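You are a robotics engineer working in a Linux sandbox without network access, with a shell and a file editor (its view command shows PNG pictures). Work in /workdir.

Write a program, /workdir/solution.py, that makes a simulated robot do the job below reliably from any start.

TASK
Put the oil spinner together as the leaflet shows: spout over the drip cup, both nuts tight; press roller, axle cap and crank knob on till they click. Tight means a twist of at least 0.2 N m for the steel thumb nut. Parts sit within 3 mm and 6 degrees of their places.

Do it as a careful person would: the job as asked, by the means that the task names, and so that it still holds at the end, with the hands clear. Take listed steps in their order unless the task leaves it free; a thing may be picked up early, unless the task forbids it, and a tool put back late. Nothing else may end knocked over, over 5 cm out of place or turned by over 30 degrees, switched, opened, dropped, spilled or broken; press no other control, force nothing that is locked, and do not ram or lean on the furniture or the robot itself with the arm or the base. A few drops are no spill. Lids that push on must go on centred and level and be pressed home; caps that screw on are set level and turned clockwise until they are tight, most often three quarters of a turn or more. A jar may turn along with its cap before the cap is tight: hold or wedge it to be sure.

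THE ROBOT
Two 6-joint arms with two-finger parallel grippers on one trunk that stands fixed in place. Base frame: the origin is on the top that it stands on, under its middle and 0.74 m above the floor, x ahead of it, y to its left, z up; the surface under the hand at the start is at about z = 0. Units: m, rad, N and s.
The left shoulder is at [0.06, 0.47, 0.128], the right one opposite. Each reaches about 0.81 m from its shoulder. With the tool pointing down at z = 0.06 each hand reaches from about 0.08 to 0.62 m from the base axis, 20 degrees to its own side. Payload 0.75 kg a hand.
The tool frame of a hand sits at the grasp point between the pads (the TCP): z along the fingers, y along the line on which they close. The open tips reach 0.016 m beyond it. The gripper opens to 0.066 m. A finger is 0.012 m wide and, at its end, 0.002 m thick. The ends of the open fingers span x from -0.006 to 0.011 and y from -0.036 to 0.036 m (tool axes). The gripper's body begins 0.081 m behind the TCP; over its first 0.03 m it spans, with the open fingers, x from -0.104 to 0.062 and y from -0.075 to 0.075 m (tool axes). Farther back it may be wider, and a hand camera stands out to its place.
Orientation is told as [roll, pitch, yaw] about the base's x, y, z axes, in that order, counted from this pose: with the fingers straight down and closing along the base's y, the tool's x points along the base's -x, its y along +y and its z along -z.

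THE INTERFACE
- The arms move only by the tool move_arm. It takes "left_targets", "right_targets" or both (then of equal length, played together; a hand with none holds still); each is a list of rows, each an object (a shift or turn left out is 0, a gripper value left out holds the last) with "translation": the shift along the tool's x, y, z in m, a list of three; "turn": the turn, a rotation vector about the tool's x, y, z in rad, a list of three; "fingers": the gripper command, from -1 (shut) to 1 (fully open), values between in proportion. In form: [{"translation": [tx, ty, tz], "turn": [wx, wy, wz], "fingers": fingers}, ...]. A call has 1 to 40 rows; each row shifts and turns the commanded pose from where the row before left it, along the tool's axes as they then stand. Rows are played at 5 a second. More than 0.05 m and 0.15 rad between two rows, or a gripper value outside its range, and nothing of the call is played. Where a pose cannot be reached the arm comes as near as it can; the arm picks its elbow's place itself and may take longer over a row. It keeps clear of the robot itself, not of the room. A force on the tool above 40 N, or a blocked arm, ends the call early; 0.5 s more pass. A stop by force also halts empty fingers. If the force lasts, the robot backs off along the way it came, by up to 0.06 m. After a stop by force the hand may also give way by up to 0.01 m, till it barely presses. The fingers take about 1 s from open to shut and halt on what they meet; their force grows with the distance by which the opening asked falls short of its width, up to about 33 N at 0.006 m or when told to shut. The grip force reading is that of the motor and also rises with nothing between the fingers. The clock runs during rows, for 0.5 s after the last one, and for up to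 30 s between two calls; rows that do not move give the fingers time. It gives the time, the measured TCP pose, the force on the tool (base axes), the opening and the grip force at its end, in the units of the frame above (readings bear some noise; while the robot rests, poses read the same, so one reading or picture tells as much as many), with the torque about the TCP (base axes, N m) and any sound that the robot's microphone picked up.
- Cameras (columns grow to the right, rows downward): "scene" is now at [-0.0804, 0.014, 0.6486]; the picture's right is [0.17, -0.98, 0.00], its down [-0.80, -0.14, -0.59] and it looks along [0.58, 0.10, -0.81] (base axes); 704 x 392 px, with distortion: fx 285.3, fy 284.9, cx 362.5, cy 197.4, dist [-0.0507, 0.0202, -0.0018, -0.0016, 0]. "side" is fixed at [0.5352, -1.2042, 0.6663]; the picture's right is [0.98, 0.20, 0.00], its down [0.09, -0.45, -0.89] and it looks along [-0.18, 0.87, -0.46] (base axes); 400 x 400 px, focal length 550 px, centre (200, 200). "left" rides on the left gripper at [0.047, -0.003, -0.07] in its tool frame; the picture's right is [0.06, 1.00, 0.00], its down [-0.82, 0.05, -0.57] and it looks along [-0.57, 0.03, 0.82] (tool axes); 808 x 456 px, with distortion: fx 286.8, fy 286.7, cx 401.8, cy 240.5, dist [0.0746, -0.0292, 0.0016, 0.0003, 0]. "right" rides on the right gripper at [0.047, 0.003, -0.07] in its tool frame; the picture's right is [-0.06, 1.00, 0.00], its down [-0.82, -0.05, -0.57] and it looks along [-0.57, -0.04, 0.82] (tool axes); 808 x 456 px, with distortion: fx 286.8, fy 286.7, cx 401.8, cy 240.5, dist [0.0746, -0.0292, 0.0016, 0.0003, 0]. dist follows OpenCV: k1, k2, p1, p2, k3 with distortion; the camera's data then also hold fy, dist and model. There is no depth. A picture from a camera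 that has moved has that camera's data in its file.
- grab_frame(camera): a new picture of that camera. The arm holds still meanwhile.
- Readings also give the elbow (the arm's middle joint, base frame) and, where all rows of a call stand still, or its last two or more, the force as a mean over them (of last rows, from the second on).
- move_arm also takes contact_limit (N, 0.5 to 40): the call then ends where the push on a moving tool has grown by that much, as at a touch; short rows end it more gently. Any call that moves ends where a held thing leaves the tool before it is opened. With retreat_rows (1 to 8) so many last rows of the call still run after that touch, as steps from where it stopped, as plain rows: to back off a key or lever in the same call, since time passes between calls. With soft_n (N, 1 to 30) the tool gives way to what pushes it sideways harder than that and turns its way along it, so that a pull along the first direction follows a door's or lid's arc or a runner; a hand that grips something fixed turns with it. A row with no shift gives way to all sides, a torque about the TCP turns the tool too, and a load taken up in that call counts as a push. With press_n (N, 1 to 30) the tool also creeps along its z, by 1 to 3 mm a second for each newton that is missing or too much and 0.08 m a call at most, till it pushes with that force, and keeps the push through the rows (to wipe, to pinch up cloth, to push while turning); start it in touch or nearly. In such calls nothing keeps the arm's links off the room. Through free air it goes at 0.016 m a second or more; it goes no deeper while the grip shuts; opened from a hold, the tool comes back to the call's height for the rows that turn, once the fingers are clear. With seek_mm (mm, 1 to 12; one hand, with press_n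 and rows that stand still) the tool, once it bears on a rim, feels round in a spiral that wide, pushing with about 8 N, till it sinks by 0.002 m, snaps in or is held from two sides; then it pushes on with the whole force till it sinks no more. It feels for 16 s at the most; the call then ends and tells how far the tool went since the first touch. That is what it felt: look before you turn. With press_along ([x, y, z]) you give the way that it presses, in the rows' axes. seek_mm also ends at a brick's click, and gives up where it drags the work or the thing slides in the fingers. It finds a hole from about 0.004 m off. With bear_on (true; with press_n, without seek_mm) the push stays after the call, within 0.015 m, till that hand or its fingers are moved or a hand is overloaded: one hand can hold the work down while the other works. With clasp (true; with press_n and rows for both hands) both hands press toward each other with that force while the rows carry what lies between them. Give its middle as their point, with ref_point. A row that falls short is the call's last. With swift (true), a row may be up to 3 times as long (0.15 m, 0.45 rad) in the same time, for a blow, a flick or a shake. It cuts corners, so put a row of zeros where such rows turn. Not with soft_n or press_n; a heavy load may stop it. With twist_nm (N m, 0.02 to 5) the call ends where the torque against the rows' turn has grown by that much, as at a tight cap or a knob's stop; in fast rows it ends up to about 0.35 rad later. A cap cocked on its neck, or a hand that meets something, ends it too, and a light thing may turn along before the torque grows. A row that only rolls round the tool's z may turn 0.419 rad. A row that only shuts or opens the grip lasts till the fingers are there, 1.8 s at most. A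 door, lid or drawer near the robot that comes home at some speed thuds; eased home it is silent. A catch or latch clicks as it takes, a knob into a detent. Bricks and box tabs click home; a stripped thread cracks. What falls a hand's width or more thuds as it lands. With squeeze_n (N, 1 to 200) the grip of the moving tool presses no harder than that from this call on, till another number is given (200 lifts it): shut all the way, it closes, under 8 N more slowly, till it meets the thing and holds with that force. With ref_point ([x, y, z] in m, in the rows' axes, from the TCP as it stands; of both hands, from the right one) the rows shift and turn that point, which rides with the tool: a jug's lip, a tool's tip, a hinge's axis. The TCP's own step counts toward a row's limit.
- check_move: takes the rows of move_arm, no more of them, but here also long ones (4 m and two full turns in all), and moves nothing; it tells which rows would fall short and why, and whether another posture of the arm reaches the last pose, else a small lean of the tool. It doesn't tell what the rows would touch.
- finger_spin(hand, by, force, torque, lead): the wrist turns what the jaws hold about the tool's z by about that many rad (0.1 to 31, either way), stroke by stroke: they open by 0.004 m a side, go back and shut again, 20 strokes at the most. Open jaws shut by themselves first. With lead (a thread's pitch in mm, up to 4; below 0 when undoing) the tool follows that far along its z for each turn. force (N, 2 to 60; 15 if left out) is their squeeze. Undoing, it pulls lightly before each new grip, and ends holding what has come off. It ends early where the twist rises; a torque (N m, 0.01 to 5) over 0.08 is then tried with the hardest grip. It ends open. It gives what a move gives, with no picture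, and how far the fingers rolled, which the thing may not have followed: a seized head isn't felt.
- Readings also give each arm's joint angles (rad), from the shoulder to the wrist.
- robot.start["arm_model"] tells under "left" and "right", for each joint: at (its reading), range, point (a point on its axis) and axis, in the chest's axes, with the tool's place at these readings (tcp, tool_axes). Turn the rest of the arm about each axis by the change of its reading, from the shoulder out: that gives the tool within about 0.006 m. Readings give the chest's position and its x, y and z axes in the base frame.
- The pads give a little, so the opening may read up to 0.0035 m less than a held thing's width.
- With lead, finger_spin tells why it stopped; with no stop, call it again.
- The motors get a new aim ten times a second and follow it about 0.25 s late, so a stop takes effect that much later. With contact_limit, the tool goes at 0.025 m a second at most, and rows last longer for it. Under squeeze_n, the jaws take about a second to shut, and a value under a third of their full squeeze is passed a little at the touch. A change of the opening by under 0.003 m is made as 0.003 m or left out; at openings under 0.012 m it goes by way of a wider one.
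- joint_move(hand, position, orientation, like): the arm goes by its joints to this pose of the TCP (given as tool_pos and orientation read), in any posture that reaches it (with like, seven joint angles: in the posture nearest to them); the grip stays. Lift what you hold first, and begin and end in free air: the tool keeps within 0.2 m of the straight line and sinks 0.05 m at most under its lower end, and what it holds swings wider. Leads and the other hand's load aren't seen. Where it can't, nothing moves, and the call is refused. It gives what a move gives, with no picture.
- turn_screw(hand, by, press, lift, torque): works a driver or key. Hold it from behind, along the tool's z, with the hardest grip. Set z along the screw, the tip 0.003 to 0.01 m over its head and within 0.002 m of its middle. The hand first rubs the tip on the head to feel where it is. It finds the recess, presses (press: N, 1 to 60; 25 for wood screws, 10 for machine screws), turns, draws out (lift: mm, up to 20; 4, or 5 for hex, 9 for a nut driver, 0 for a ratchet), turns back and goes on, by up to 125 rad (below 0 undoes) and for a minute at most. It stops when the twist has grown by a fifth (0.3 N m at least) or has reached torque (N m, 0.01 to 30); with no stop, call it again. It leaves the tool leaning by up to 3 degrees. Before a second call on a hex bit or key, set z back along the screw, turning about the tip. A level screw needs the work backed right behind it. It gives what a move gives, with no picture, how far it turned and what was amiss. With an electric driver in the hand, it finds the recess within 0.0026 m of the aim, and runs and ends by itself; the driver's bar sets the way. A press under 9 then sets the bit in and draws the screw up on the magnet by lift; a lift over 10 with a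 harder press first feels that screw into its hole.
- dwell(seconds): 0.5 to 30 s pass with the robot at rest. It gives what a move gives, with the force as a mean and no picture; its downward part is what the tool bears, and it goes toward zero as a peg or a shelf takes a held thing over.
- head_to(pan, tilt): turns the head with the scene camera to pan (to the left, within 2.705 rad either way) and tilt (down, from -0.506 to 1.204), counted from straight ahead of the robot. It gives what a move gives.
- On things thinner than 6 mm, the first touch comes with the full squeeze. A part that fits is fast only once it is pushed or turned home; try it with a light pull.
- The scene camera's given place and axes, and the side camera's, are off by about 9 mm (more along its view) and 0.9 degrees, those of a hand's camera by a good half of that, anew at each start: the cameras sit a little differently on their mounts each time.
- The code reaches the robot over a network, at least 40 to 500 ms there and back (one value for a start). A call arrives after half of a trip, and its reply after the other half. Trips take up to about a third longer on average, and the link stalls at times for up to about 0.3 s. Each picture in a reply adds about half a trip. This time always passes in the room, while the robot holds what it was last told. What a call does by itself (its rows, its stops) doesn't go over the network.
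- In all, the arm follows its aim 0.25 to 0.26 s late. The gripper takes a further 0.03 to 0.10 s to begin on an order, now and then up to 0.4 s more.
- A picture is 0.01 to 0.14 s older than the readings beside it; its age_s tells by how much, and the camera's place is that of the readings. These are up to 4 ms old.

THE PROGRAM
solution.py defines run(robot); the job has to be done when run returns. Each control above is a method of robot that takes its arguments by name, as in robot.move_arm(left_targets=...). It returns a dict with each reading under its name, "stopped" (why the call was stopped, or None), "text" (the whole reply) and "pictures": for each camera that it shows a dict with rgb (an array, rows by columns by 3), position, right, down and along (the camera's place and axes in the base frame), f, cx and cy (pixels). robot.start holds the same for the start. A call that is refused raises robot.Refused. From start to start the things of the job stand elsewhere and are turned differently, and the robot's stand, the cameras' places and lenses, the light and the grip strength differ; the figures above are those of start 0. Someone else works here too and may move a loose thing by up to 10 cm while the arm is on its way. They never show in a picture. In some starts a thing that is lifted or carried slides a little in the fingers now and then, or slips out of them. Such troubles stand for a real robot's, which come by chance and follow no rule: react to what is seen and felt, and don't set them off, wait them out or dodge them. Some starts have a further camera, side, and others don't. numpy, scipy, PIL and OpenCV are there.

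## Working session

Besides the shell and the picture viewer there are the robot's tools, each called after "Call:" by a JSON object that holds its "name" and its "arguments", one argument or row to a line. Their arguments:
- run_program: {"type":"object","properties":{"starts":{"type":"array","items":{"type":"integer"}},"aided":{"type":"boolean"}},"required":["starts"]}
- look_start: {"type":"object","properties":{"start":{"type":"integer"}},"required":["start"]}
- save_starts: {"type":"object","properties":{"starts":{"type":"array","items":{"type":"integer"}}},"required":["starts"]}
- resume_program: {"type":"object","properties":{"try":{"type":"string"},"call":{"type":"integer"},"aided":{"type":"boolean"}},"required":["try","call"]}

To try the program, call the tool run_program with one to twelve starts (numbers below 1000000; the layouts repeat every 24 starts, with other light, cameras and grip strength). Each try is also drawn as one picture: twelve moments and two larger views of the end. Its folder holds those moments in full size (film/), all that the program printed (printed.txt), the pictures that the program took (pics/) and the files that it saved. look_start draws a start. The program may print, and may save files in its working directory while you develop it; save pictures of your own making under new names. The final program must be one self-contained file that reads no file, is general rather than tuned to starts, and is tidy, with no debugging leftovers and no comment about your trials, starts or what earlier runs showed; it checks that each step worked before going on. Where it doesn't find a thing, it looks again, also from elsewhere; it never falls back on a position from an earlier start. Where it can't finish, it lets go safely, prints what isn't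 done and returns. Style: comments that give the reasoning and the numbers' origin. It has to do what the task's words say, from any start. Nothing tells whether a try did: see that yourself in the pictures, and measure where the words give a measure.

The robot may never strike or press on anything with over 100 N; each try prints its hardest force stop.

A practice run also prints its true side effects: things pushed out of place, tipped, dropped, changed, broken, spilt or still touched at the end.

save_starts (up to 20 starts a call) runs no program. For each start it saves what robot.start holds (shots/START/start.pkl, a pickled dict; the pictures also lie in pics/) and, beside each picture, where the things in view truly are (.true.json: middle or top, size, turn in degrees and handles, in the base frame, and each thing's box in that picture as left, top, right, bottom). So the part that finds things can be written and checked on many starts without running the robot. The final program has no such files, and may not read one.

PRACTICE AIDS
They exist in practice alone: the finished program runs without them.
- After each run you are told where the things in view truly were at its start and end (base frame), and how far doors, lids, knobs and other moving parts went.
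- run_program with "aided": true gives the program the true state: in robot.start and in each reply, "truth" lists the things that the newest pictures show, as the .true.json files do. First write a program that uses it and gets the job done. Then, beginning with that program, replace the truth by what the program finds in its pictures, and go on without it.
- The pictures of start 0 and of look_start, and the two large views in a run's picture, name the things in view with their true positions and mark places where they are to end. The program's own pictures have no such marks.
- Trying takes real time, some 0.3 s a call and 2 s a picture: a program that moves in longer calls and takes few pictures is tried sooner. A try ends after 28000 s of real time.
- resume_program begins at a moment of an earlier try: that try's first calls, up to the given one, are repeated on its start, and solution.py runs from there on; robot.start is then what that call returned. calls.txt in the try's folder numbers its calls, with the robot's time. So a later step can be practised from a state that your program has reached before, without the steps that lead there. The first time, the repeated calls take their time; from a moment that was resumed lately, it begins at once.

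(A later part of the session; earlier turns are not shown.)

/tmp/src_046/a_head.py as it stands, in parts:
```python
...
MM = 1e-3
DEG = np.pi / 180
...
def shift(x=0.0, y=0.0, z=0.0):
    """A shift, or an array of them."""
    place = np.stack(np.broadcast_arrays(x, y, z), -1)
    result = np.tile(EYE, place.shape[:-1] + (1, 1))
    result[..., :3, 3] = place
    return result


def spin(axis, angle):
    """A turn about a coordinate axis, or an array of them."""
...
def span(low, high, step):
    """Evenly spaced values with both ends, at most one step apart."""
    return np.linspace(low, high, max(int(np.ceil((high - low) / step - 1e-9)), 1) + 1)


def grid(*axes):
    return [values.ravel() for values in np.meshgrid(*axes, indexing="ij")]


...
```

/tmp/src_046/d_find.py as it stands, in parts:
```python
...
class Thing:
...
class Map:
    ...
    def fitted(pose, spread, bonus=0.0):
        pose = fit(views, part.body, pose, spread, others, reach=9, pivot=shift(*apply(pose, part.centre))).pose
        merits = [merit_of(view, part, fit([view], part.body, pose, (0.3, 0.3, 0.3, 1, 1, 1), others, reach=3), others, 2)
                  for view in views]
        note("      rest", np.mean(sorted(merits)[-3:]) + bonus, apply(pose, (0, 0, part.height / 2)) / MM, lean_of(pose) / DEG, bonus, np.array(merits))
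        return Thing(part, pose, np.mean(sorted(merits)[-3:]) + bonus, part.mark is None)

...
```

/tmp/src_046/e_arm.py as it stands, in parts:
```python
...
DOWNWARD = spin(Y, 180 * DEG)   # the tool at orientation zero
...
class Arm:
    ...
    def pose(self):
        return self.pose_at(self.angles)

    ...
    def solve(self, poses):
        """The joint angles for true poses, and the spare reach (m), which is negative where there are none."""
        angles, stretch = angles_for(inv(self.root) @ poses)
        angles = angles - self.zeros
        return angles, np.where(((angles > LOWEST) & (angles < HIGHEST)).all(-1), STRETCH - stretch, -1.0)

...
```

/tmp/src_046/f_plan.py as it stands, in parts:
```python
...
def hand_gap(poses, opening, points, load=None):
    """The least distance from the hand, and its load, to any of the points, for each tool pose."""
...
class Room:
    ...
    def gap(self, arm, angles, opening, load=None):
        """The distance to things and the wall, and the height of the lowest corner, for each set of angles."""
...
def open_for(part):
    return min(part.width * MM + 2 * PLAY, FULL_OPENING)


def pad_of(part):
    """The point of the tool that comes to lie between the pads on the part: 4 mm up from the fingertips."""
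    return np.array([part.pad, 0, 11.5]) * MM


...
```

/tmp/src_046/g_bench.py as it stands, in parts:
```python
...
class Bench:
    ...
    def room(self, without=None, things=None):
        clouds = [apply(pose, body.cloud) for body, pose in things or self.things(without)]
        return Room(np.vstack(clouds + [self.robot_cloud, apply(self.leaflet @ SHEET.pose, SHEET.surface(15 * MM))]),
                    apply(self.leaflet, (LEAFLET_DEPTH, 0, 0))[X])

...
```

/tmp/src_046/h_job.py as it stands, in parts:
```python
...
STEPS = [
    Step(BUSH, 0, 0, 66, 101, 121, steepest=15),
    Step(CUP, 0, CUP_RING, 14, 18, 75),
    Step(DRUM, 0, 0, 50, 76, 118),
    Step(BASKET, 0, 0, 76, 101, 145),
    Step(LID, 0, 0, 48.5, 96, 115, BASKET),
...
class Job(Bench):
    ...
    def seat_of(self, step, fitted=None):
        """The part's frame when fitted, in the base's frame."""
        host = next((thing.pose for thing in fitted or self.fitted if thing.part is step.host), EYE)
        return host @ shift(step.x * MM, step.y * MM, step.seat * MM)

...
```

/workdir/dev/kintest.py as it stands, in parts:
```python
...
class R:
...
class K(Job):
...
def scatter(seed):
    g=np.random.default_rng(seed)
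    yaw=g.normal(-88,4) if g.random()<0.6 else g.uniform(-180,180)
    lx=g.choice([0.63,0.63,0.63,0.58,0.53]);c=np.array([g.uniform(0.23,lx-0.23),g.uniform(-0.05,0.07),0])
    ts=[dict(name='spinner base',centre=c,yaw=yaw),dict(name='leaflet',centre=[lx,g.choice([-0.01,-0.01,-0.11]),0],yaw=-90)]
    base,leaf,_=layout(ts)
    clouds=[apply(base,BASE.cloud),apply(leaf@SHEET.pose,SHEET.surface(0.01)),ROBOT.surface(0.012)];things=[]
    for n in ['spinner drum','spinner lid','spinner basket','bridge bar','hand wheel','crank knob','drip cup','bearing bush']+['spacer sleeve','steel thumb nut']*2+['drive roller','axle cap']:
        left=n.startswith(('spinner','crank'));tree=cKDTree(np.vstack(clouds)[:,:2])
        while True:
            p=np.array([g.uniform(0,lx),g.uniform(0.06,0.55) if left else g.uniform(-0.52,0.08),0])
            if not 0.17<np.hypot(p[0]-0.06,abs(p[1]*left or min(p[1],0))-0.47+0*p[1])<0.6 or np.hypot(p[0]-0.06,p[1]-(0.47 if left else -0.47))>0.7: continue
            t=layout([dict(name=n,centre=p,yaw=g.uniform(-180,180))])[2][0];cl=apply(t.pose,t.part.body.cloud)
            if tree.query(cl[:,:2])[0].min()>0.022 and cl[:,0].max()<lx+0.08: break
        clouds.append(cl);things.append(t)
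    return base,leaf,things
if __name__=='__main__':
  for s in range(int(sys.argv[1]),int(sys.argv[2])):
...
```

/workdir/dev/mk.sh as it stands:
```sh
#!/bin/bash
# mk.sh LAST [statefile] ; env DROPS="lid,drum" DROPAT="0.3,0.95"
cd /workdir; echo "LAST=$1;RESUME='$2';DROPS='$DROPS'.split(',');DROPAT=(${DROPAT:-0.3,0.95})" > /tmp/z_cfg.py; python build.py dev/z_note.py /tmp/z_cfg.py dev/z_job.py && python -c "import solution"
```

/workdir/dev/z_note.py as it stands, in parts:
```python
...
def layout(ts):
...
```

View /workdir/runs/047_start18/film.png

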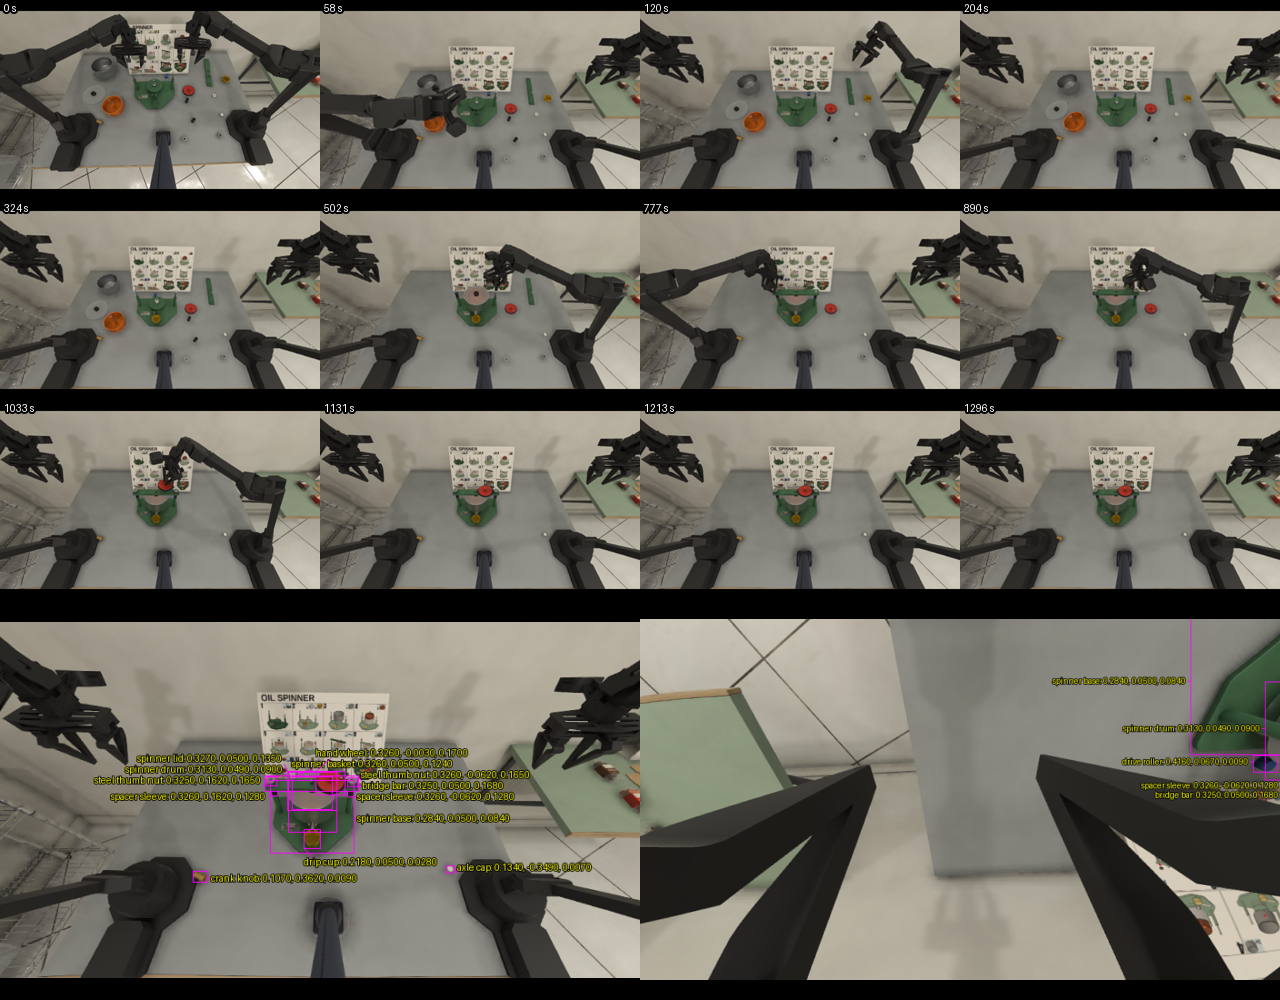

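```bash
cd /workdir; dev/mk.sh 14; cat > /tmp/b1.py <<'E'
import sys
sys.argv=['x']
exec(open('/workdir/dev/kintest.py').read().split("if __name__")[0])
b=K(R(0))
b.base,b.leaflet,b.loose=layout([dict(name='spinner base',centre=[0.284,0.05,0],yaw=-90),dict(name='leaflet',centre=[0.555,0.023],yaw=-90),dict(name='drive roller',centre=[0.416,0.067],yaw=0)])
for st in STEPS[:11]: b.fitted.append(Thing(st.part,b.seat_of(st)))
t=b.loose[0];room=b.room(t);part=t.part
hd,tl,rl=grid(span(0,355,5)*DEG,span(-60,60,5)*DEG,span(-30,30,10)*DEG)
tools=t.pose@shift(z=0.009)@spin(Z,hd)@spin(X,rl)@spin(Y,-tl)@DOWNWARD@shift(*-pad_of(part))
for arm in b.arms:
    a,sp=arm.solve(tools);ok=sp>0
    g,h=room.gap(arm,a[ok],open_for(part))
    up=room.gap(arm,arm.solve(shift(z=0.055)@tools[ok])[0],open_for(part))[0]
    back=room.gap(arm,arm.solve(tools[ok]@shift(z=-0.055))[0],open_for(part))[0]
    free=hand_gap(tools[ok],open_for(part),room.points)
    for r in (0,10,20,30):
        m=(abs(abs(rl[ok])-r*DEG)<0.01)&(h>0)
        for k in np.flatnonzero(m)[np.argsort(-g[m])[:4]]: print(arm.side,r,np.array([hd[ok][k],tl[ok][k],rl[ok][k]])/DEG,'gap',(g[k]/MM).round(1),'hand',(free[k]/MM).round(1),'up',(up[k]/MM).round(1),'back',(back[k]/MM).round(1),a[ok][k]/DEG,round(sp[ok][k]/MM))
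g=hand_gap(tools,open_for(part),room.points)
for k in np.argsort(-g)[:5]: print(np.array([hd[k],tl[k],rl[k]])/DEG,g[k]/MM)
E
python /tmp/b1.py
```

```text
left 0 [270.  55.   0.] gap -9.8 hand -9.8 up -9.1 back -2.3 [-33.12 -45.63  90.92 -82.9   43.74 121.54] 170
left 0 [275.  60.   0.] gap -10.7 hand -10.7 up -10.5 back 0.5 [-33.21 -45.84  95.69 -97.3   43.31 132.4 ] 188
left 0 [255.  35.   0.] gap -11.1 hand -11.1 up -12.5 back -3.0 [-36.8  -42.94  73.38 -41.67  53.22  92.03] 109
left 0 [265.  45.   0.] gap -11.6 hand -11.6 up -11.5 back 0.6 [-34.88 -45.68  83.91 -61.16  44.42 103.28] 144
left 10 [  5. -30. -10.] gap -9.2 hand -9.2 up -24.1 back -13.5 [-38.1  -18.82  26.38 -27.16  98.5  -40.65] 5
left 10 [275.  50. -10.] gap -9.5 hand -9.5 up -12.0 back 1.3 [-33.49 -45.32  87.07 -72.34  44.6  100.35] 156
left 10 [ 70. -40. -10.] gap -9.7 hand -9.7 up -9.7 back -1.4 [-34.87 -44.61  80.76 -53.4   47.   -65.63] 133
left 10 [260.  50.  10.] gap -10.6 hand -10.6 up -7.5 back -0.7 [-33.92 -46.06  88.52 -73.94  42.97 126.63] 161
left 20 [100. -25.  20.] gap -11.5 hand -11.5 up -10.0 back 0.1 [ -36.64  -39.64   66.55  -35.73   61.99 -124.21] 88
left 20 [ 50. -25. -20.] gap -12.0 hand -12.0 up -11.8 back -10.6 [-38.41 -45.82  78.06 -37.52  45.05 -59.86] 124
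left 20 [100. -20.  20.] gap -12.6 hand -12.6 up -10.1 back -2.3 [ -37.72  -37.59   61.24  -30.51   67.18 -129.  ] 74
left 20 [280.  20. -20.] gap -12.6 hand -12.6 up -10.1 back -2.3 [-38.2  -36.57  58.78 -30.24  68.19  49.8 ] 67
right 0 [105.  50.   0.] gap -17.5 hand -17.5 up -16.7 back -17.6 [ 43.97 -26.12  48.62  56.01  53.93 -90.39] 43
right 0 [110.  45.   0.] gap -17.7 hand -17.7 up -16.5 back -19.0 [ 44.52 -22.85  39.41  47.28  61.13 -84.78] 25
right 0 [110.  40.   0.] gap -17.8 hand -17.8 up -18.0 back -11.9 [ 45.77 -22.07  35.47  40.39  63.3  -78.7 ] 18
right 0 [115.  35.   0.] gap -18.0 hand -18.0 up -19.0 back -12.5 [ 46.67 -16.72  22.77  33.93  72.72 -75.42] 1
right 10 [115.  45. -10.] gap -16.1 hand -16.1 up -16.1 back -13.0 [ 44.93 -26.06  46.23  49.57  54.92 -98.59] 38
right 10 [120.  40. -10.] gap -16.6 hand -16.6 up -15.6 back -10.9 [ 45.73 -23.63  39.03  42.    60.54 -94.71] 24
right 10 [130.  35. -10.] gap -16.6 hand -16.6 up -12.0 back -11.7 [ 46.28 -16.76  23.37  35.49  72.81 -94.46] 2
right 10 [115.  50. -10.] gap -17.6 hand -17.6 up -13.4 back -15.9 [  43.62  -25.32   47.46   56.65   55.73 -104.79] 40
right 20 [320. -25.  20.] gap -19.1 hand -19.1 up -17.9 back -8.2 [ 47.97 -22.97  34.51  29.2   62.66  73.49] 16
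right 20 [325. -20.  20.] gap -21.0 hand -21.0 up -18.3 back -4.5 [ 49.1  -22.02  31.31  24.33  64.96  73.19] 12
right 20 [310. -25.  20.] gap -21.0 hand -21.0 up -21.6 back -12.5 [ 49.21 -27.45  43.25  27.12  53.75  82.46] 32
right 20 [305. -20.  20.] gap -21.3 hand -21.3 up -21.5 back -20.7 [ 51.71 -29.14  45.14  17.7   50.67  94.7 ] 35
[105. -55.  20.] -7.904510945081711
[295.  45. -30.] -7.969275116920471
[285.  55. -20.] -8.117146790027618
[115. -45.  30.] -8.121296763420105
[ 50. -25. -30.] -8.498802781105042
```

```bash
cd /workdir && diff -r src /tmp/src_046 && echo same && wc -l src/*.py && ls runs | tail -15
```

```text
same
   118 src/a_head.py
   290 src/b_shapes.py
   166 src/c_vision.py
   337 src/d_find.py
   262 src/e_arm.py
   370 src/f_plan.py
   374 src/g_bench.py
   653 src/h_job.py
    12 src/i_run.py
  2582 total
045_start55
045_start56
045_start58
046_start12
046_start13
046_start14
046_start15
046_start16
046_start17
047_start18
047_start19
047_start20
047_start21
047_start22
047_start23
```

```bash
cd /workdir && cat src/h_job.py
```

```text
# ---------------------------------------------------------------- the job

@dataclass(eq=False)
class Step:
    """One part's place. Heights are those of its foot, in mm, in the host's frame (the base's if there is none)."""

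    part: Part
    x: float
    y: float
    seat: float          # where it comes to rest
    mouth: float         # where it first needs to be centred
    clear: float         # where it is well above what it goes onto
    host: Part = None
    clicks: bool = False
    steepest: float = 90    # degrees of the hand's tilt, beyond which only the pads' corners hold a low part

    @property
    def depth(self):
        return (self.mouth - self.seat) * MM

    @property
    def lift(self):
        return (self.clear - self.seat) * MM


STEPS = [
    Step(BUSH, 0, 0, 66, 101, 121, steepest=15),
    Step(CUP, 0, CUP_RING, 14, 18, 75),
    Step(DRUM, 0, 0, 50, 76, 118),
    Step(BASKET, 0, 0, 76, 101, 145),
    Step(LID, 0, 0, 48.5, 96, 115, BASKET),
    Step(SLEEVE, -POST, 0, 108, 168, 188),
    Step(SLEEVE, POST, 0, 108, 168, 188),
    Step(BAR, 0, 0, 148, 172, 191),
    Step(NUT, -POST, 0, 165.4, 168, 188),
    Step(NUT, POST, 0, 165.4, 168, 188),
    Step(WHEEL, AXLE, 0, 10, 41, 58, BAR),
    Step(ROLLER, 0, 0, 11, 24, 43, BAR, clicks=True, steepest=30),
    Step(CAP, AXLE, 0, 33, 41, 59, BAR, clicks=True, steepest=30),
    Step(KNOB, CRANK, 0, 11, 25, 45, WHEEL, clicks=True)]

HOVER = 3.5 * MM    # over a pin while the part is centred; heights are known to about 1.5 mm
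NEARLY_DOWN = 6.5 * MM    # the arm trails its aim by up to 5 mm; a part that is let go falls the rest
PITCH, BAR_TOP = 1.25 * MM, 158 * MM    # of the studs' thread; where the nuts end
# Twists in N m: of a nut that meets the bar, of a tight one, at which the pads slip on it, and the most to give it.
SNUG, TIGHT, SLIPPING, FIRM = 0.12, 0.21, 0.26, 0.28
WRIST_FRICTION = 0.05                   # N m; what the last joint reads while it turns a loose nut
INSET = 3 * MM                          # from the tool's axis to the middle of the pads
ATTEMPTS = 12


@dataclass(eq=False)
class Load:
    """A part in the fingers. Frames are in the tool's frame."""

    part: Part
    pose: np.ndarray
    shown: np.ndarray = None    # the pose that fits its picture best, which is off a little but shows any slip
    support: float = 0.0        # of that fit
    view: View = None           # that picture


def slides_of(part):
    """The ways in which the part may move between the pads, in their frame."""
    if part is DRUM:    # a thin, curved wall also rolls and swivels
        roll, lean, swivel, z = grid(span(-4, 4, 1) * DEG, span(-6, 6, 3) * DEG, span(-7, 7, 1) * DEG,
                                     span(-2, 10, 1.5) * MM)
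        return shift(z=z) @ spin(X, roll) @ spin(Y, lean) @ spin(Z, swivel)
    most = 51 if part.radius < 20 * MM else 30    # a small part may be cocked by a pin that it has landed on
    lean, x, z = grid(span(-most, most, 3) * DEG, span(-4.5, 4.5, 1.5) * MM, span(-3, 11, 1) * MM)
    return shift(x, 0, z) @ spin(Y, lean)


def likeliest_aim(misses, sight):
    """Where to try a part next, given the places (x, y, height over the pin) where it has landed on its pin.

    It goes on from within about 1.2 mm. From within 3 mm it sinks onto the pin's taper, the deeper the nearer.
    The first aim is least sure along the camera's line of sight.
    """
    steps = span(-6, 6, 0.25) * MM
    places = np.column_stack(grid(steps, steps))
    apart = length(places[:, None] - misses[:, :2])
    tops = misses[:, Z] + 1.2 * np.clip(3 * MM - apart, 0, 2 * MM)
    stray = len(misses) * tops.var(1) / (0.7 * MM) ** 2 + (tops.mean(1) / (1.5 * MM)) ** 2
    odds = ((1 - 0.8 * np.exp(-(apart / (1.2 * MM)) ** 4)).prod(1) * (1 + stray / 5) ** -3
            / (1 + (length(places - 0.35 * np.outer(places @ sight, sight)) / (2 * MM)) ** 2) ** 2)
    return places[cv2.GaussianBlur(odds.reshape(len(steps), -1), (0, 0), 3).argmax()]


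class Job(Bench):
    def __init__(self, robot):
        super().__init__(robot)
        self.failed = []        # tool poses at which something went wrong

    def seat_of(self, step, fitted=None):
        """The part's frame when fitted, in the base's frame."""
        host = next((thing.pose for thing in fitted or self.fitted if thing.part is step.host), EYE)
        return host @ shift(step.x * MM, step.y * MM, step.seat * MM)

    def nearest(self, things, step, seat):
        return min((thing for thing in things if thing.part is step.part), default=None,
                   key=lambda thing: length(thing.middle - (self.base @ seat)[:3, 3]))

    # ------------------------------------------------------------ measuring

    def measure_grip(self, arm, view):
        """Notes how the part sits in the fingers just after they have shut on it.

        One picture tells the lean of a small part badly, so that is taken over from how it stood on the table.
        The drum's thin wall rights itself between the pads, but the drum is large enough to show its lean.
        """
        held = arm.held
        pad, expected = view.tool @ shift(*pad_of(held.part)), view.tool @ held.pose
        if held.part is DRUM:
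            pose = view.best_motion(DRUM.body, expected, pad @ slides_of(DRUM) @ inv(pad))
            found = fit([view], DRUM.body, pose, (2, 1, 5, 0.5, 1, 1), reach=4, expected=expected, pivot=pad)
        else:
            found = fit([view], held.part.body, expected, (0.2, 0.3, 0.5, 1.5, 0.7, 0.5), reach=9, pivot=pad)
        free = fit([view], held.part.body, found.pose, (3, 6, 3, 3, 1, 3), reach=4, pivot=pad)
        note("grip", held.part.name, found.support, found.count, step_of(inv(pad) @ found.pose @ inv(expected) @ pad) / np.repeat([DEG, MM], 3),
             "free", free.support, step_of(inv(pad) @ free.pose @ inv(found.pose) @ pad) / np.repeat([DEG, MM], 3))
        show(view, [(held.part.body, found.pose)])
        held.pose, held.shown = inv(view.tool) @ found.pose, inv(view.tool) @ free.pose
        held.support, held.view = free.support, view

    def track_load(self, arm, view):
        """Brings the held part's pose up to date if it has slid in the fingers; gives the angle that it turned."""
        held, body = arm.held, arm.held.part.body
        if arm.has_lost_load:
            raise Mishap(f"the {held.part.name} has left the fingers")
        pad, before = view.tool @ shift(*pad_of(held.part)), view.tool @ held.shown
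        now = fit([view], body, before, (3, 6, 3, 3, 1, 3), reach=6, pivot=pad)
        if now.support < 0.8 * held.support:
            slid = view.best_motion(body, before, pad @ slides_of(held.part) @ inv(pad))
            other = fit([view], body, slid, (3, 3, 3, 2, 1, 2), reach=4, pivot=pad)
            note("   wide", now.support, other.support, step_of(inv(pad) @ other.pose @ inv(before) @ pad) / np.repeat([DEG, MM], 3))
            now = other if other.support > now.support + 0.12 else now
        points, pixels, normals = view.outline(body, before)
        moved = ((view.project(apply(inv(view.pose) @ now.pose @ inv(before), points)) - pixels) * normals).sum(1)
        # The fit also wanders as light and background change. So the edges that it says have moved are asked.
        gaps, strengths = held.view.edges_near(pixels, normals, 2)
        telling = (abs(moved) > 1.5) & (strengths > 0.3)
        stayed, went = (view.has_edge(pixels + (gaps + way)[:, None] * normals, normals)[telling].sum()
                        for way in (0, moved))
        note("slip?", held.part.name, now.support, np.sqrt(np.mean(moved ** 2)), step_of(inv(pad) @ now.pose @ inv(before) @ pad) / np.repeat([DEG, MM], 3), arm.opening / MM, "votes", len(points), telling.sum(), stayed, went)
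        if telling.mean() < 0.3 or went < 1.5 * stayed + 0.05 * len(points):
            return 0.0
        note("SLIPPED")
        slide = inv(view.tool) @ now.pose @ inv(held.shown)
        held.pose, held.shown, held.support, held.view = slide @ held.pose, slide @ held.shown, now.support, view
        return length(step_of(slide)[:3])

    def measure_wheel(self):
        """The wheel turns freely, so its crank pin is looked for anew."""
        wheel = next(thing for thing in self.fitted if thing.part is WHEEL)
        for _ in range(3):
            seen, others = Thing(WHEEL, self.base @ wheel.pose), self.around(wheel)
            orient(seen, [self.look_closely(seen, WHEEL.mark, EYE[None], others)], others)
            note("wheel", seen.oriented, step_of(inv(self.base @ wheel.pose) @ seen.pose) / np.repeat([DEG, MM], 3))
            wheel.pose = wheel.pose @ spin(Z, yaw_of(inv(self.base @ wheel.pose) @ seen.pose))
            if seen.oriented:
                break

    def sight_fitted(self, view, step):
        """The latest fitted part as the view shows it: in its seat or higher up its pin. And how much higher."""
        thing = self.fitted[-1]
        self.track_base([view], Body())
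        seat, others = self.base @ thing.pose, Body().joined(self.things(thing))
        higher = view.best_motion(step.part.body, seat, shift(z=span(0, step.depth + 10 * MM, 0.5 * MM)), others)
        found, other = (fit([view], step.part.body, pose, (1, 1, 0.01, 0.7, 0.7, 1.5), others, reach=4)
                        for pose in (seat, higher))
        note("   heights", found.support, other.support, (inv(seat) @ found.pose)[Z, 3] / MM, (inv(seat) @ other.pose)[Z, 3] / MM)
        found = other if other.support > found.support + 0.08 else found    # it was felt to go down
        foot = np.zeros((1, 3))
        if step.part is CUP:    # no pin holds it upright, so one side may stand on the ring
            top, foot = seat @ shift(z=CUP.height), ring(CUP.radius, 0, 12)[0]
            found = max((fit([view], CUP.body, shift(*start) @ seat, (6, 6, 0.01, 2, 2, 2), others, reach, seat, top)
                         for start in ring(1.5 * MM, 0, 6)[0] for reach in (3, 9)), key=lambda found: found.support)
        seen = Thing(step.part, found.pose, thing.merit * merit_of(view, step.part, found, others, LENIENT))
        note("seated", step.part.name, seen.merit, found.support, found.count, step_of(inv(seat) @ found.pose) / np.repeat([DEG, MM], 3))
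        show(view, [(step.part.body, found.pose), (self.assembly(thing), self.base)])
        return seen, apply(inv(seat) @ found.pose, foot)[:, Z].max()

    # ------------------------------------------------------------ taking and putting down

    def take(self, thing, move, lift):
        arm, part = move.arm, thing.part
        self.approach(arm, thing.pose @ move.grasp, lift, open_for(part))
        self.measure(thing, arm.look())
        arm.glide(thing.pose @ move.grasp)
        self.measure(thing, arm.look())
        if length(arm.settle(thing.pose @ move.grasp, pad_of(part), 1.5 * MM)) > 4.5 * MM:
            raise Mishap(f"the hand does not get to the {part.name}")
        arm.grip(0, squeeze_n=part.squeeze)
        self.tumbled.add(part)
        note("gripped", part.name, arm.opening / MM, arm.reading("finger_force"))
        if not max(part.width / 2, part.width - 4) < arm.opening / MM < part.width + 2:
            thing.sure = False
            raise Mishap(f"the fingers did not shut on the {part.name}")
        grip = inv(arm.pose) @ thing.pose
        self.loose.remove(thing)
        arm.held, arm.moves = Load(part, shift(y=-apply(grip @ move.grasp, pad_of(part))[Y]) @ grip), 0
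        self.measure_grip(arm, arm.look())
        arm.withdraw()

    def let_go(self, arm):
        arm.grip(open_for(arm.held.part))
        arm.held, arm.moves = None, 0
        arm.withdraw()

    def shed(self, arm):
        """Lets go, just above the table, of a part that sits too askew to be stood up. It will be looked for."""
        part, grip = arm.held.part, DOWNWARD @ arm.held.pose
        lowest = min(apply(grip, part.body.cloud)[:, Z].min(), apply(DOWNWARD, hand_corners(0)[0])[:, Z].min())
        grasps = spin(Z, HEADINGS[:, None]) @ shift(*-apply(grip, part.centre)[:2], 2 * MM - lowest) @ DOWNWARD
        router = Router.for_given(arm, grasps, self.failed)
        stop, grasp, price = router.cheapest_of(router.spots(self.room(), [UPRIGHT]))
        if not np.isfinite(price):
            raise Mishap(f"no place to put the {part.name} down")
        self.approach(arm, stop.pose @ grasp, stop.lift)
        arm.glide(stop.pose @ grasp, 0.3, free=False)
        self.lose(part, stop.pose[:3, 3])
        self.let_go(arm)

    def set_down(self, arm, target=None):
        """Puts the held part on the table, at the target or wherever it suits."""
        part, router = arm.held.part, Router.for_held(arm, self.failed)
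        stop, grasp, price = router.cheapest_of([router.stop(target, self.room())] if target is not None else [])
        if price > 2 * REGRIP:
            stop, grasp, price = router.cheapest_of(router.spots(self.room(), part.rests))
        if not np.isfinite(price):
            self.shed(arm)
            raise Mishap(f"the {part.name} could not be stood up")
        pose = stop.pose @ grasp @ arm.held.pose
        self.approach(arm, pose @ inv(arm.held.pose), stop.lift)
        self.track_load(arm, arm.look())
        arm.glide(shift(z=4 * MM) @ pose @ inv(arm.held.pose))
        arm.glide(shift(z=-1.5 * MM) @ pose @ inv(arm.held.pose), 0.2, free=False)
        self.loose.append(Thing(part, pose))
        self.let_go(arm)
        self.measure(self.loose[-1], arm.look())
        return self.loose[-1]

    def bring(self, thing, step):
        """Gets the thing into a hand that can fit it; gives the last move."""
        for _ in range(6):
            if not thing.oriented:
                self.inspect(thing)
            room, seat = self.room(thing), self.base @ self.seat_of(step)
            aside, rise = length((thing.pose - seat)[:2, 3]), (thing.pose - seat)[Z, 3]
            lift = max(lift_for(step.part), step.lift - rise) if aside < 5 * MM else None
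            for least_gap in LEAST_GAPS:
                router = Router.for_loose(self.arms, thing, self.failed, least_gap)
                grazing = tilt_of(thing.pose @ router.grasps) > 50 * DEG    # the camera then tells distances badly
                start = router.stop(thing.pose, room.above(thing.bottom), lift, 4.0 * grazing)
                move = router.first_move(start, self.goal_for(router, step, room, seat), direct=not thing.askew)
                if move:
                    break
            else:
                break
            note("move", thing.part.name, move.arm.side, move.final, tilt_of(thing.pose @ move.grasp) / DEG)
            self.take(thing, move, start.lift)
            if move.final:
                return move
            thing = self.set_down(move.arm, move.target)
        raise Mishap(f"no grip takes the {thing.part.name} to its place")

    def goal_for(self, router, step, room, seat):
        """The router's stop at the step's place."""
        tilts = tilt_of(router.grasps[0])
< truncated lines 271-373 >
...ree=False)
            note("down", step_of(inv(seat()) @ arm.pose @ held.pose) / np.repeat([DEG, MM], 3), arm.reading("contact_force"))
        # A part that binds on its pins is righted and worked down by small moves and twists, under a light push.
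        for k, way in enumerate(np.arange(12) * 135 * DEG):
            if part is not DRUM and height() > (NEARLY_DOWN - MM if step.clicks else 3 * MM):
                lean, middle = step_of(inv(seat()) @ arm.pose @ held.pose)[:2], (place()[:2] + aside) / 2
                wish = nudge(np.r_[-lean, (-1) ** k * 1.2 * DEG, middle + 2.3 * MM * np.array([np.cos(way), np.sin(way)]),
                                   max(height() - 10 * MM, -2 * MM)])
                arm.glide(seat() @ wish @ inv(held.pose), 0.3, free=False)
                note("JIGGLE", way / DEG, step_of(inv(seat()) @ arm.pose @ held.pose) / np.repeat([DEG, MM], 3), arm.reading("contact_force"))
        # The fork leaves the spout two degrees either way, and holds it 13 mm up if it lands on a prong.
        for turn in np.array([3, -3, 6, -6, 9, -9]) * DEG:
            if part is DRUM and height() > NEARLY_DOWN:
                note("FORK", turn / DEG)
                arm.glide(tool_at(18 * MM), 0.3, free=False)
                heading = turn
                arm.glide(tool_at(18 * MM), 0.2, free=False)
                arm.glide(tool_at(0), 0.2, free=False)
        if height() > NEARLY_DOWN:
            raise Mishap(f"the {part.name} does not go all the way down")
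        if step.clicks:
            self.press(arm, tool_at(0, aside))

    def press(self, arm, home):
        """Aims deeper and deeper below the home pose until the part clicks; the wrist is kept from giving way."""
        wish = home
        while "snap" not in self.link.heard:
            if arm.reading("contact_force")[Z] > 34 or (home - wish)[Z, 3] > 60 * MM or self.link.reply["stopped"]:
                raise Mishap(f"the {arm.held.part.name} does not click")
            righting = nudge(np.r_[0.5 * step_of(home @ inv(arm.pose))[:3], 0, 0, -4 * MM])
            wish = about(apply(wish @ arm.held.pose, (0, 0, 0)), righting) @ wish
            arm.drive(arm.solve(wish)[0], free=False)
            note("press", (home - wish)[Z, 3] / MM, step_of(inv(home @ arm.held.pose) @ arm.pose @ arm.held.pose) / np.repeat([DEG, MM], 3), arm.reading("contact_force"))
        arm.drive(arm.solve(home)[0], free=False)

    def tighten(self, step, arm=None, tilt=0.0):
        """Screws the latest nut down in strokes: the one that the arm has just set on, or one let go half way."""
        nut, opening = self.fitted[-1], open_for(NUT)
        room, seat = self.room(nut), self.base @ self.seat_of(step)
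        if arm is None:
            number, k = divmod(self.wrench_prices(TILTS, room, seat).argmin(), len(TILTS))
            arm, tilt = self.arms[number], TILTS[k]
        grasp, upright = wrench_at(tilt), tilt == 0
        high, low = free_arc(arm, room, seat, grasp)
        if high - low < 0.65:
            raise Mishap("there is no room to turn the nut")

        def hand(heading, rise=0.0, inset=0.0):
            return self.base @ nut.pose @ spin(Z, heading) @ shift(z=rise) @ grasp @ shift(-inset)

        def heading():
            return low - 0.2 + (yaw_of(inv(self.base @ nut.pose) @ arm.pose @ inv(grasp)) - low + 0.2) % (2 * np.pi)

        def swing(end, rate, rise=0.0, inset=0.0):
            start = heading()
            path = arm.solve(hand(start + eased(int(abs(end - start) / rate) + 2) * (end - start), rise, inset))[0]
            if upright and not rise:    # only the last joint has to move
                path = np.c_[np.tile(arm.angles[:5], (len(path), 1)), path[:, 5]]
            return path

        def turns_left():
            return (nut.pose[Z, 3] - BAR_TOP) / PITCH

        def twist():
            """Only the torque about the tool's own axis is free of the other joints' friction."""
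            axis = arm.pose[:3, Z]
            return (-axis @ arm.reading("wrist_torque") - WRIST_FRICTION) / -axis[Z]

        def give_way():
            """The nut centres the shut fingers. If that pulls the hand aside, the base is not where it was thought."""
            aside = (inv(hand(heading())) @ arm.pose)[Y, 3]
            self.base = shift(*0.6 * aside * arm.pose[:2, Y]) @ self.base

        def sight_nut():
            """The strokes of a tilted hand can drag the base along."""
            view, others = arm.look(), Body().joined(self.things(nut))
            seen = weigh(view, Thing(NUT, self.base @ nut.pose), others, 3, height=1)
            note("   nut", seen.merit, (seen.pose - self.base @ nut.pose)[:3, 3] / MM)
            if seen.merit < 0.7 * CONVINCING:
                raise Mishap("the nut is not to be seen on its stud")
            self.base = shift(*0.7 * (seen.pose - self.base @ nut.pose)[:2, 3]) @ self.base

        def regrip(room_needed, inset=0.0):
            arm.grip(opening)
            if heading() - low < room_needed and upright:
                arm.drive(swing(high, 0.4))
            elif heading() - low < room_needed:
                arm.drive(np.vstack([arm.straight(hand(heading(), 18 * MM)), swing(high, 0.13, 18 * MM)]))
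                sight_nut()
                arm.glide(hand(high), 0.3)
            for _ in range(3):
                miss = arm.settle(hand(min(heading(), high), inset=inset), pad_of(SPUN_NUT), 0.7 * MM, 4 * DEG)
                if length(miss) < 3 * MM:
                    break
            else:
                raise Mishap("the hand does not get to the nut")
            arm.grip(0)
            note("   regrip", miss / MM, arm.opening / MM, arm.reading("wrist_torque"))
            if abs(arm.opening / MM - NUT.width) > 3:
                nut.merit /= 2    # it now takes a clearer picture to believe that it is there
                raise Mishap("the fingers did not shut on the nut")
            give_way()

        def stroke(turn, rise=0.0):
            """Whether the nut has met resistance."""
            start = heading()
            path = swing(max(start - turn, low), 0.4 if upright and turn > 1 and not rise else 0.12, rise)
            stopped = arm.drive(path, free=False, twist_nm=SNUG)["stopped"]
            nut.pose[Z, 3] = max(nut.pose[Z, 3] - (start - heading()) / (2 * np.pi) * PITCH, BAR_TOP)
            note("stroke", start - heading(), turns_left(), (stopped or "")[:50], twist(), arm.reading("wrist_torque"), arm.reading("contact_force"),
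                 step_of(inv(hand(heading())) @ arm.pose) / np.repeat([DEG, MM], 3), arm.opening / MM)
            give_way()
            return bool(stopped) or twist() > SNUG

        def wring():
            """Turns on in small steps, over one of the nut's twelve flats at most; gives the greatest twist.

            The pads slip at 0.26 N m or more, and then the nut rolls along them. So it is held in their middle.
            A tilted hand feels the twist badly, but it does feel a corner of the nut push the pads 0.7 mm apart.
            """
            regrip(0.6, INSET)
            start, most, widths = heading(), 0.0, [arm.opening]
            for turn in span(0.075, 0.6, 0.075):
                stopped = arm.drive(swing(start - turn, 0.1, inset=INSET), free=False)["stopped"]
                note("   wring", start - heading(), twist(), arm.reading("wrist_torque"), arm.reading("contact_force"), step_of(inv(hand(heading(), inset=INSET)) @ arm.pose)[3:] / MM, arm.opening / MM)
                if stopped or arm.opening < widths[0] - 2 * MM:
                    break
                widths.append(arm.opening)
                if min(np.ptp(widths), np.diff(widths).clip(0).sum()) > 0.6 * MM:
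                    return max(most, SLIPPING)
                slipping, most = twist() < most + 0.01, max(twist(), most)
                if most > FIRM or (slipping and most > TIGHT + 0.03):
                    break
            return most

        if arm.held:    # the first stroke is made as the nut was carried, pressing lightly for the thread to catch
            grasp, arm.held = spin(Z, -yaw_of(inv(grasp @ arm.held.pose))) @ inv(arm.held.pose), None
            stroke(2 * np.pi, -3 * MM)
            grasp = wrench_at(tilt)
            regrip(0.3)
        else:
            self.approach(arm, hand(high), step.lift, opening)
            sight_nut()
            arm.glide(hand(high), 0.3)
            regrip(0)
        # The last third of a turn is made in short strokes. The thread may have caught up to two turns late.
        wrings = []
        for _ in range(int(turns_left() * 2 * np.pi / (high - low)) + 40):
            if heading() - low < 0.3:
                regrip(0.3)
            if stroke(max((turns_left() - 0.35) * 2 * np.pi, 0.5)):
                for _ in range(2 if turns_left() < 1 else 0):
                    wrings.append(wring())
                    if wrings[-1] > FIRM or sum(most > TIGHT for most in wrings) > 1:
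                        arm.grip(opening)
                        arm.withdraw()
                        return self.follow_base()    # the twist may have turned it
                regrip(0.6)
        raise Mishap("the nut does not get tight")

    def place(self, step):
        """Fetches the step's part and puts it in its place; a nut is screwed down, too."""
        self.recount()
        if step.host is WHEEL:
            self.measure_wheel()
        part, seat = step.part, self.base @ self.seat_of(step)
        thing = self.nearest(self.loose, step, self.seat_of(step))
        if thing is None:
            raise Mishap(f"the {part.name} is nowhere to be seen")
        aside, rise = length((thing.pose - seat)[:2, 3]), (thing.pose - seat)[Z, 3]
        if part is NUT and aside < 6 * MM and -10 * MM < rise < 1.5 * MM and lean_of(thing.pose) < 10 * DEG:
            self.loose.remove(thing)    # it is on its thread after all, and must not be pulled at
            self.fitted.append(Thing(part, shift(z=rise) @ self.seat_of(step)))
            return self.tighten(step)
        move = self.bring(thing, step)
        arm, heading = move.arm, 0.0
        if part is NUT:
            heading = free_arc(arm, self.room(), seat, wrench_at(tilt_of(move.grasp)))[0] - yaw_of(move.grasp @ DOWNWARD)
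        elif part.is_round:
            router = Router.for_held(arm, self.failed)
            _, grasp, price = router.cheapest_of([router.stop(seat, self.room(), step.lift)])
            if not np.isfinite(price):
                raise Mishap(f"the {part.name} cannot be fitted with this grip")
            heading = yaw_of(grasp @ arm.held.pose)
        self.link.heard = ""
        try:
            self.mount(arm, step, heading)
        except Mishap:
            if arm.errand and arm.has_lost_load:    # it may have dropped onto its pin; the check will tell
                self.fitted.append(Thing(part, self.seat_of(step)))
            raise
        self.fitted.append(Thing(part, self.seat_of(step)))
        if part is NUT:    # its twist is proof enough that it sits
            self.tighten(step, arm, tilt_of(move.grasp))
        else:
            self.let_go(arm)
            self.check(step, arm.look())

    def check(self, step, view=None):
        """Makes sure that the part sits in its place; else it counts as a loose one again."""
        thing, sights = self.fitted[-1], []
        for attempt in range(3):
            if attempt == 1:
                self.follow_base()
            placed = Thing(step.part, self.base @ thing.pose)
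            view = view or self.look_closely(placed, step.part.body, EYE[None], self.around(thing))
            sights.append(self.sight_fitted(view, step))
            seen, rise = sights[-1]
            if seen.merit > 0.8 * CONVINCING and rise < 3.5 * MM:    # heights are seen to about 2.5 mm
                break
            view = None
        else:
            note("NOT SEATED")
            self.fitted.pop()
            seen, rise = max(sights, key=lambda sight: sight[0].merit)
            if seen.merit > CONVINCING:
                self.loose.append(seen)
            self.lose(step.part, seen.middle)
            raise Mishap(f"the {step.part.name} does not sit in its place")
        if step.part is DRUM:
            view = self.look_closely(placed, DRUM.mark, EYE[None], self.around(thing))
            orient(placed, [view], self.around(thing))
            note("drum yaw", placed.oriented, step_of(inv(self.base @ thing.pose) @ placed.pose) / np.repeat([DEG, MM], 3))
            if placed.oriented and abs(yaw_of(inv(self.base) @ placed.pose)) > 12 * DEG:    # beside the fork
                self.fitted.pop()
                self.loose.append(placed)
                raise Mishap("the spout is not over the cup")

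    def do(self, step):
        """Does the step, or what is left of it."""
        if len(self.fitted) > STEPS.index(step):
            self.check(step)
            if step.part is NUT:
                self.tighten(step)
            elif step.clicks and "snap" not in self.link.heard:
                self.loose.append(Thing(step.part, self.base @ self.fitted.pop().pose))
        if len(self.fitted) == STEPS.index(step):
            self.place(step)

    # ------------------------------------------------------------ when things go wrong

    def recount(self):
        """Searches for the parts that are neither fitted nor known to lie somewhere."""
        missing = [step.part for step in STEPS]
        for thing in self.loose + self.fitted:
            missing.remove(thing.part)
        if missing:
            self.search(missing)

    def clear_hands(self):
        """Gets both hands empty and up in the free air."""
        for arm in self.arms:
            if arm.has_lost_load:
                self.lose(arm.held.part, arm.pose[:3, 3])
                arm.held = None
            if arm.errand:
                self.failed.append(arm.errand[0])
                if not arm.held:
                    arm.grip(min(max(arm.opening + 2 * PLAY, 40 * MM), FULL_OPENING))
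                arm.withdraw(free=False)
            if arm.held:
                thing = self.set_down(arm)
                thing.oriented = thing.part.mark is None
        if self.base is not None:
            self.go_home()

    def persist(self, action, *arguments):
        """Whether the action has worked in the end. After a mishap it begins anew with clear hands."""
        for attempt in range(ATTEMPTS):
            try:
                if attempt:
                    self.clear_hands()
                if attempt and self.head is not None:
                    self.follow_base()
                action(*arguments)
                return True
            except (Mishap, ValueError, LookupError) as trouble:    # the last two from a picture that shows nothing
                print(f"Trouble: {trouble}.")
                note("MISHAP", trouble, "" if isinstance(trouble, Mishap) else traceback.format_exc())
        return False
```

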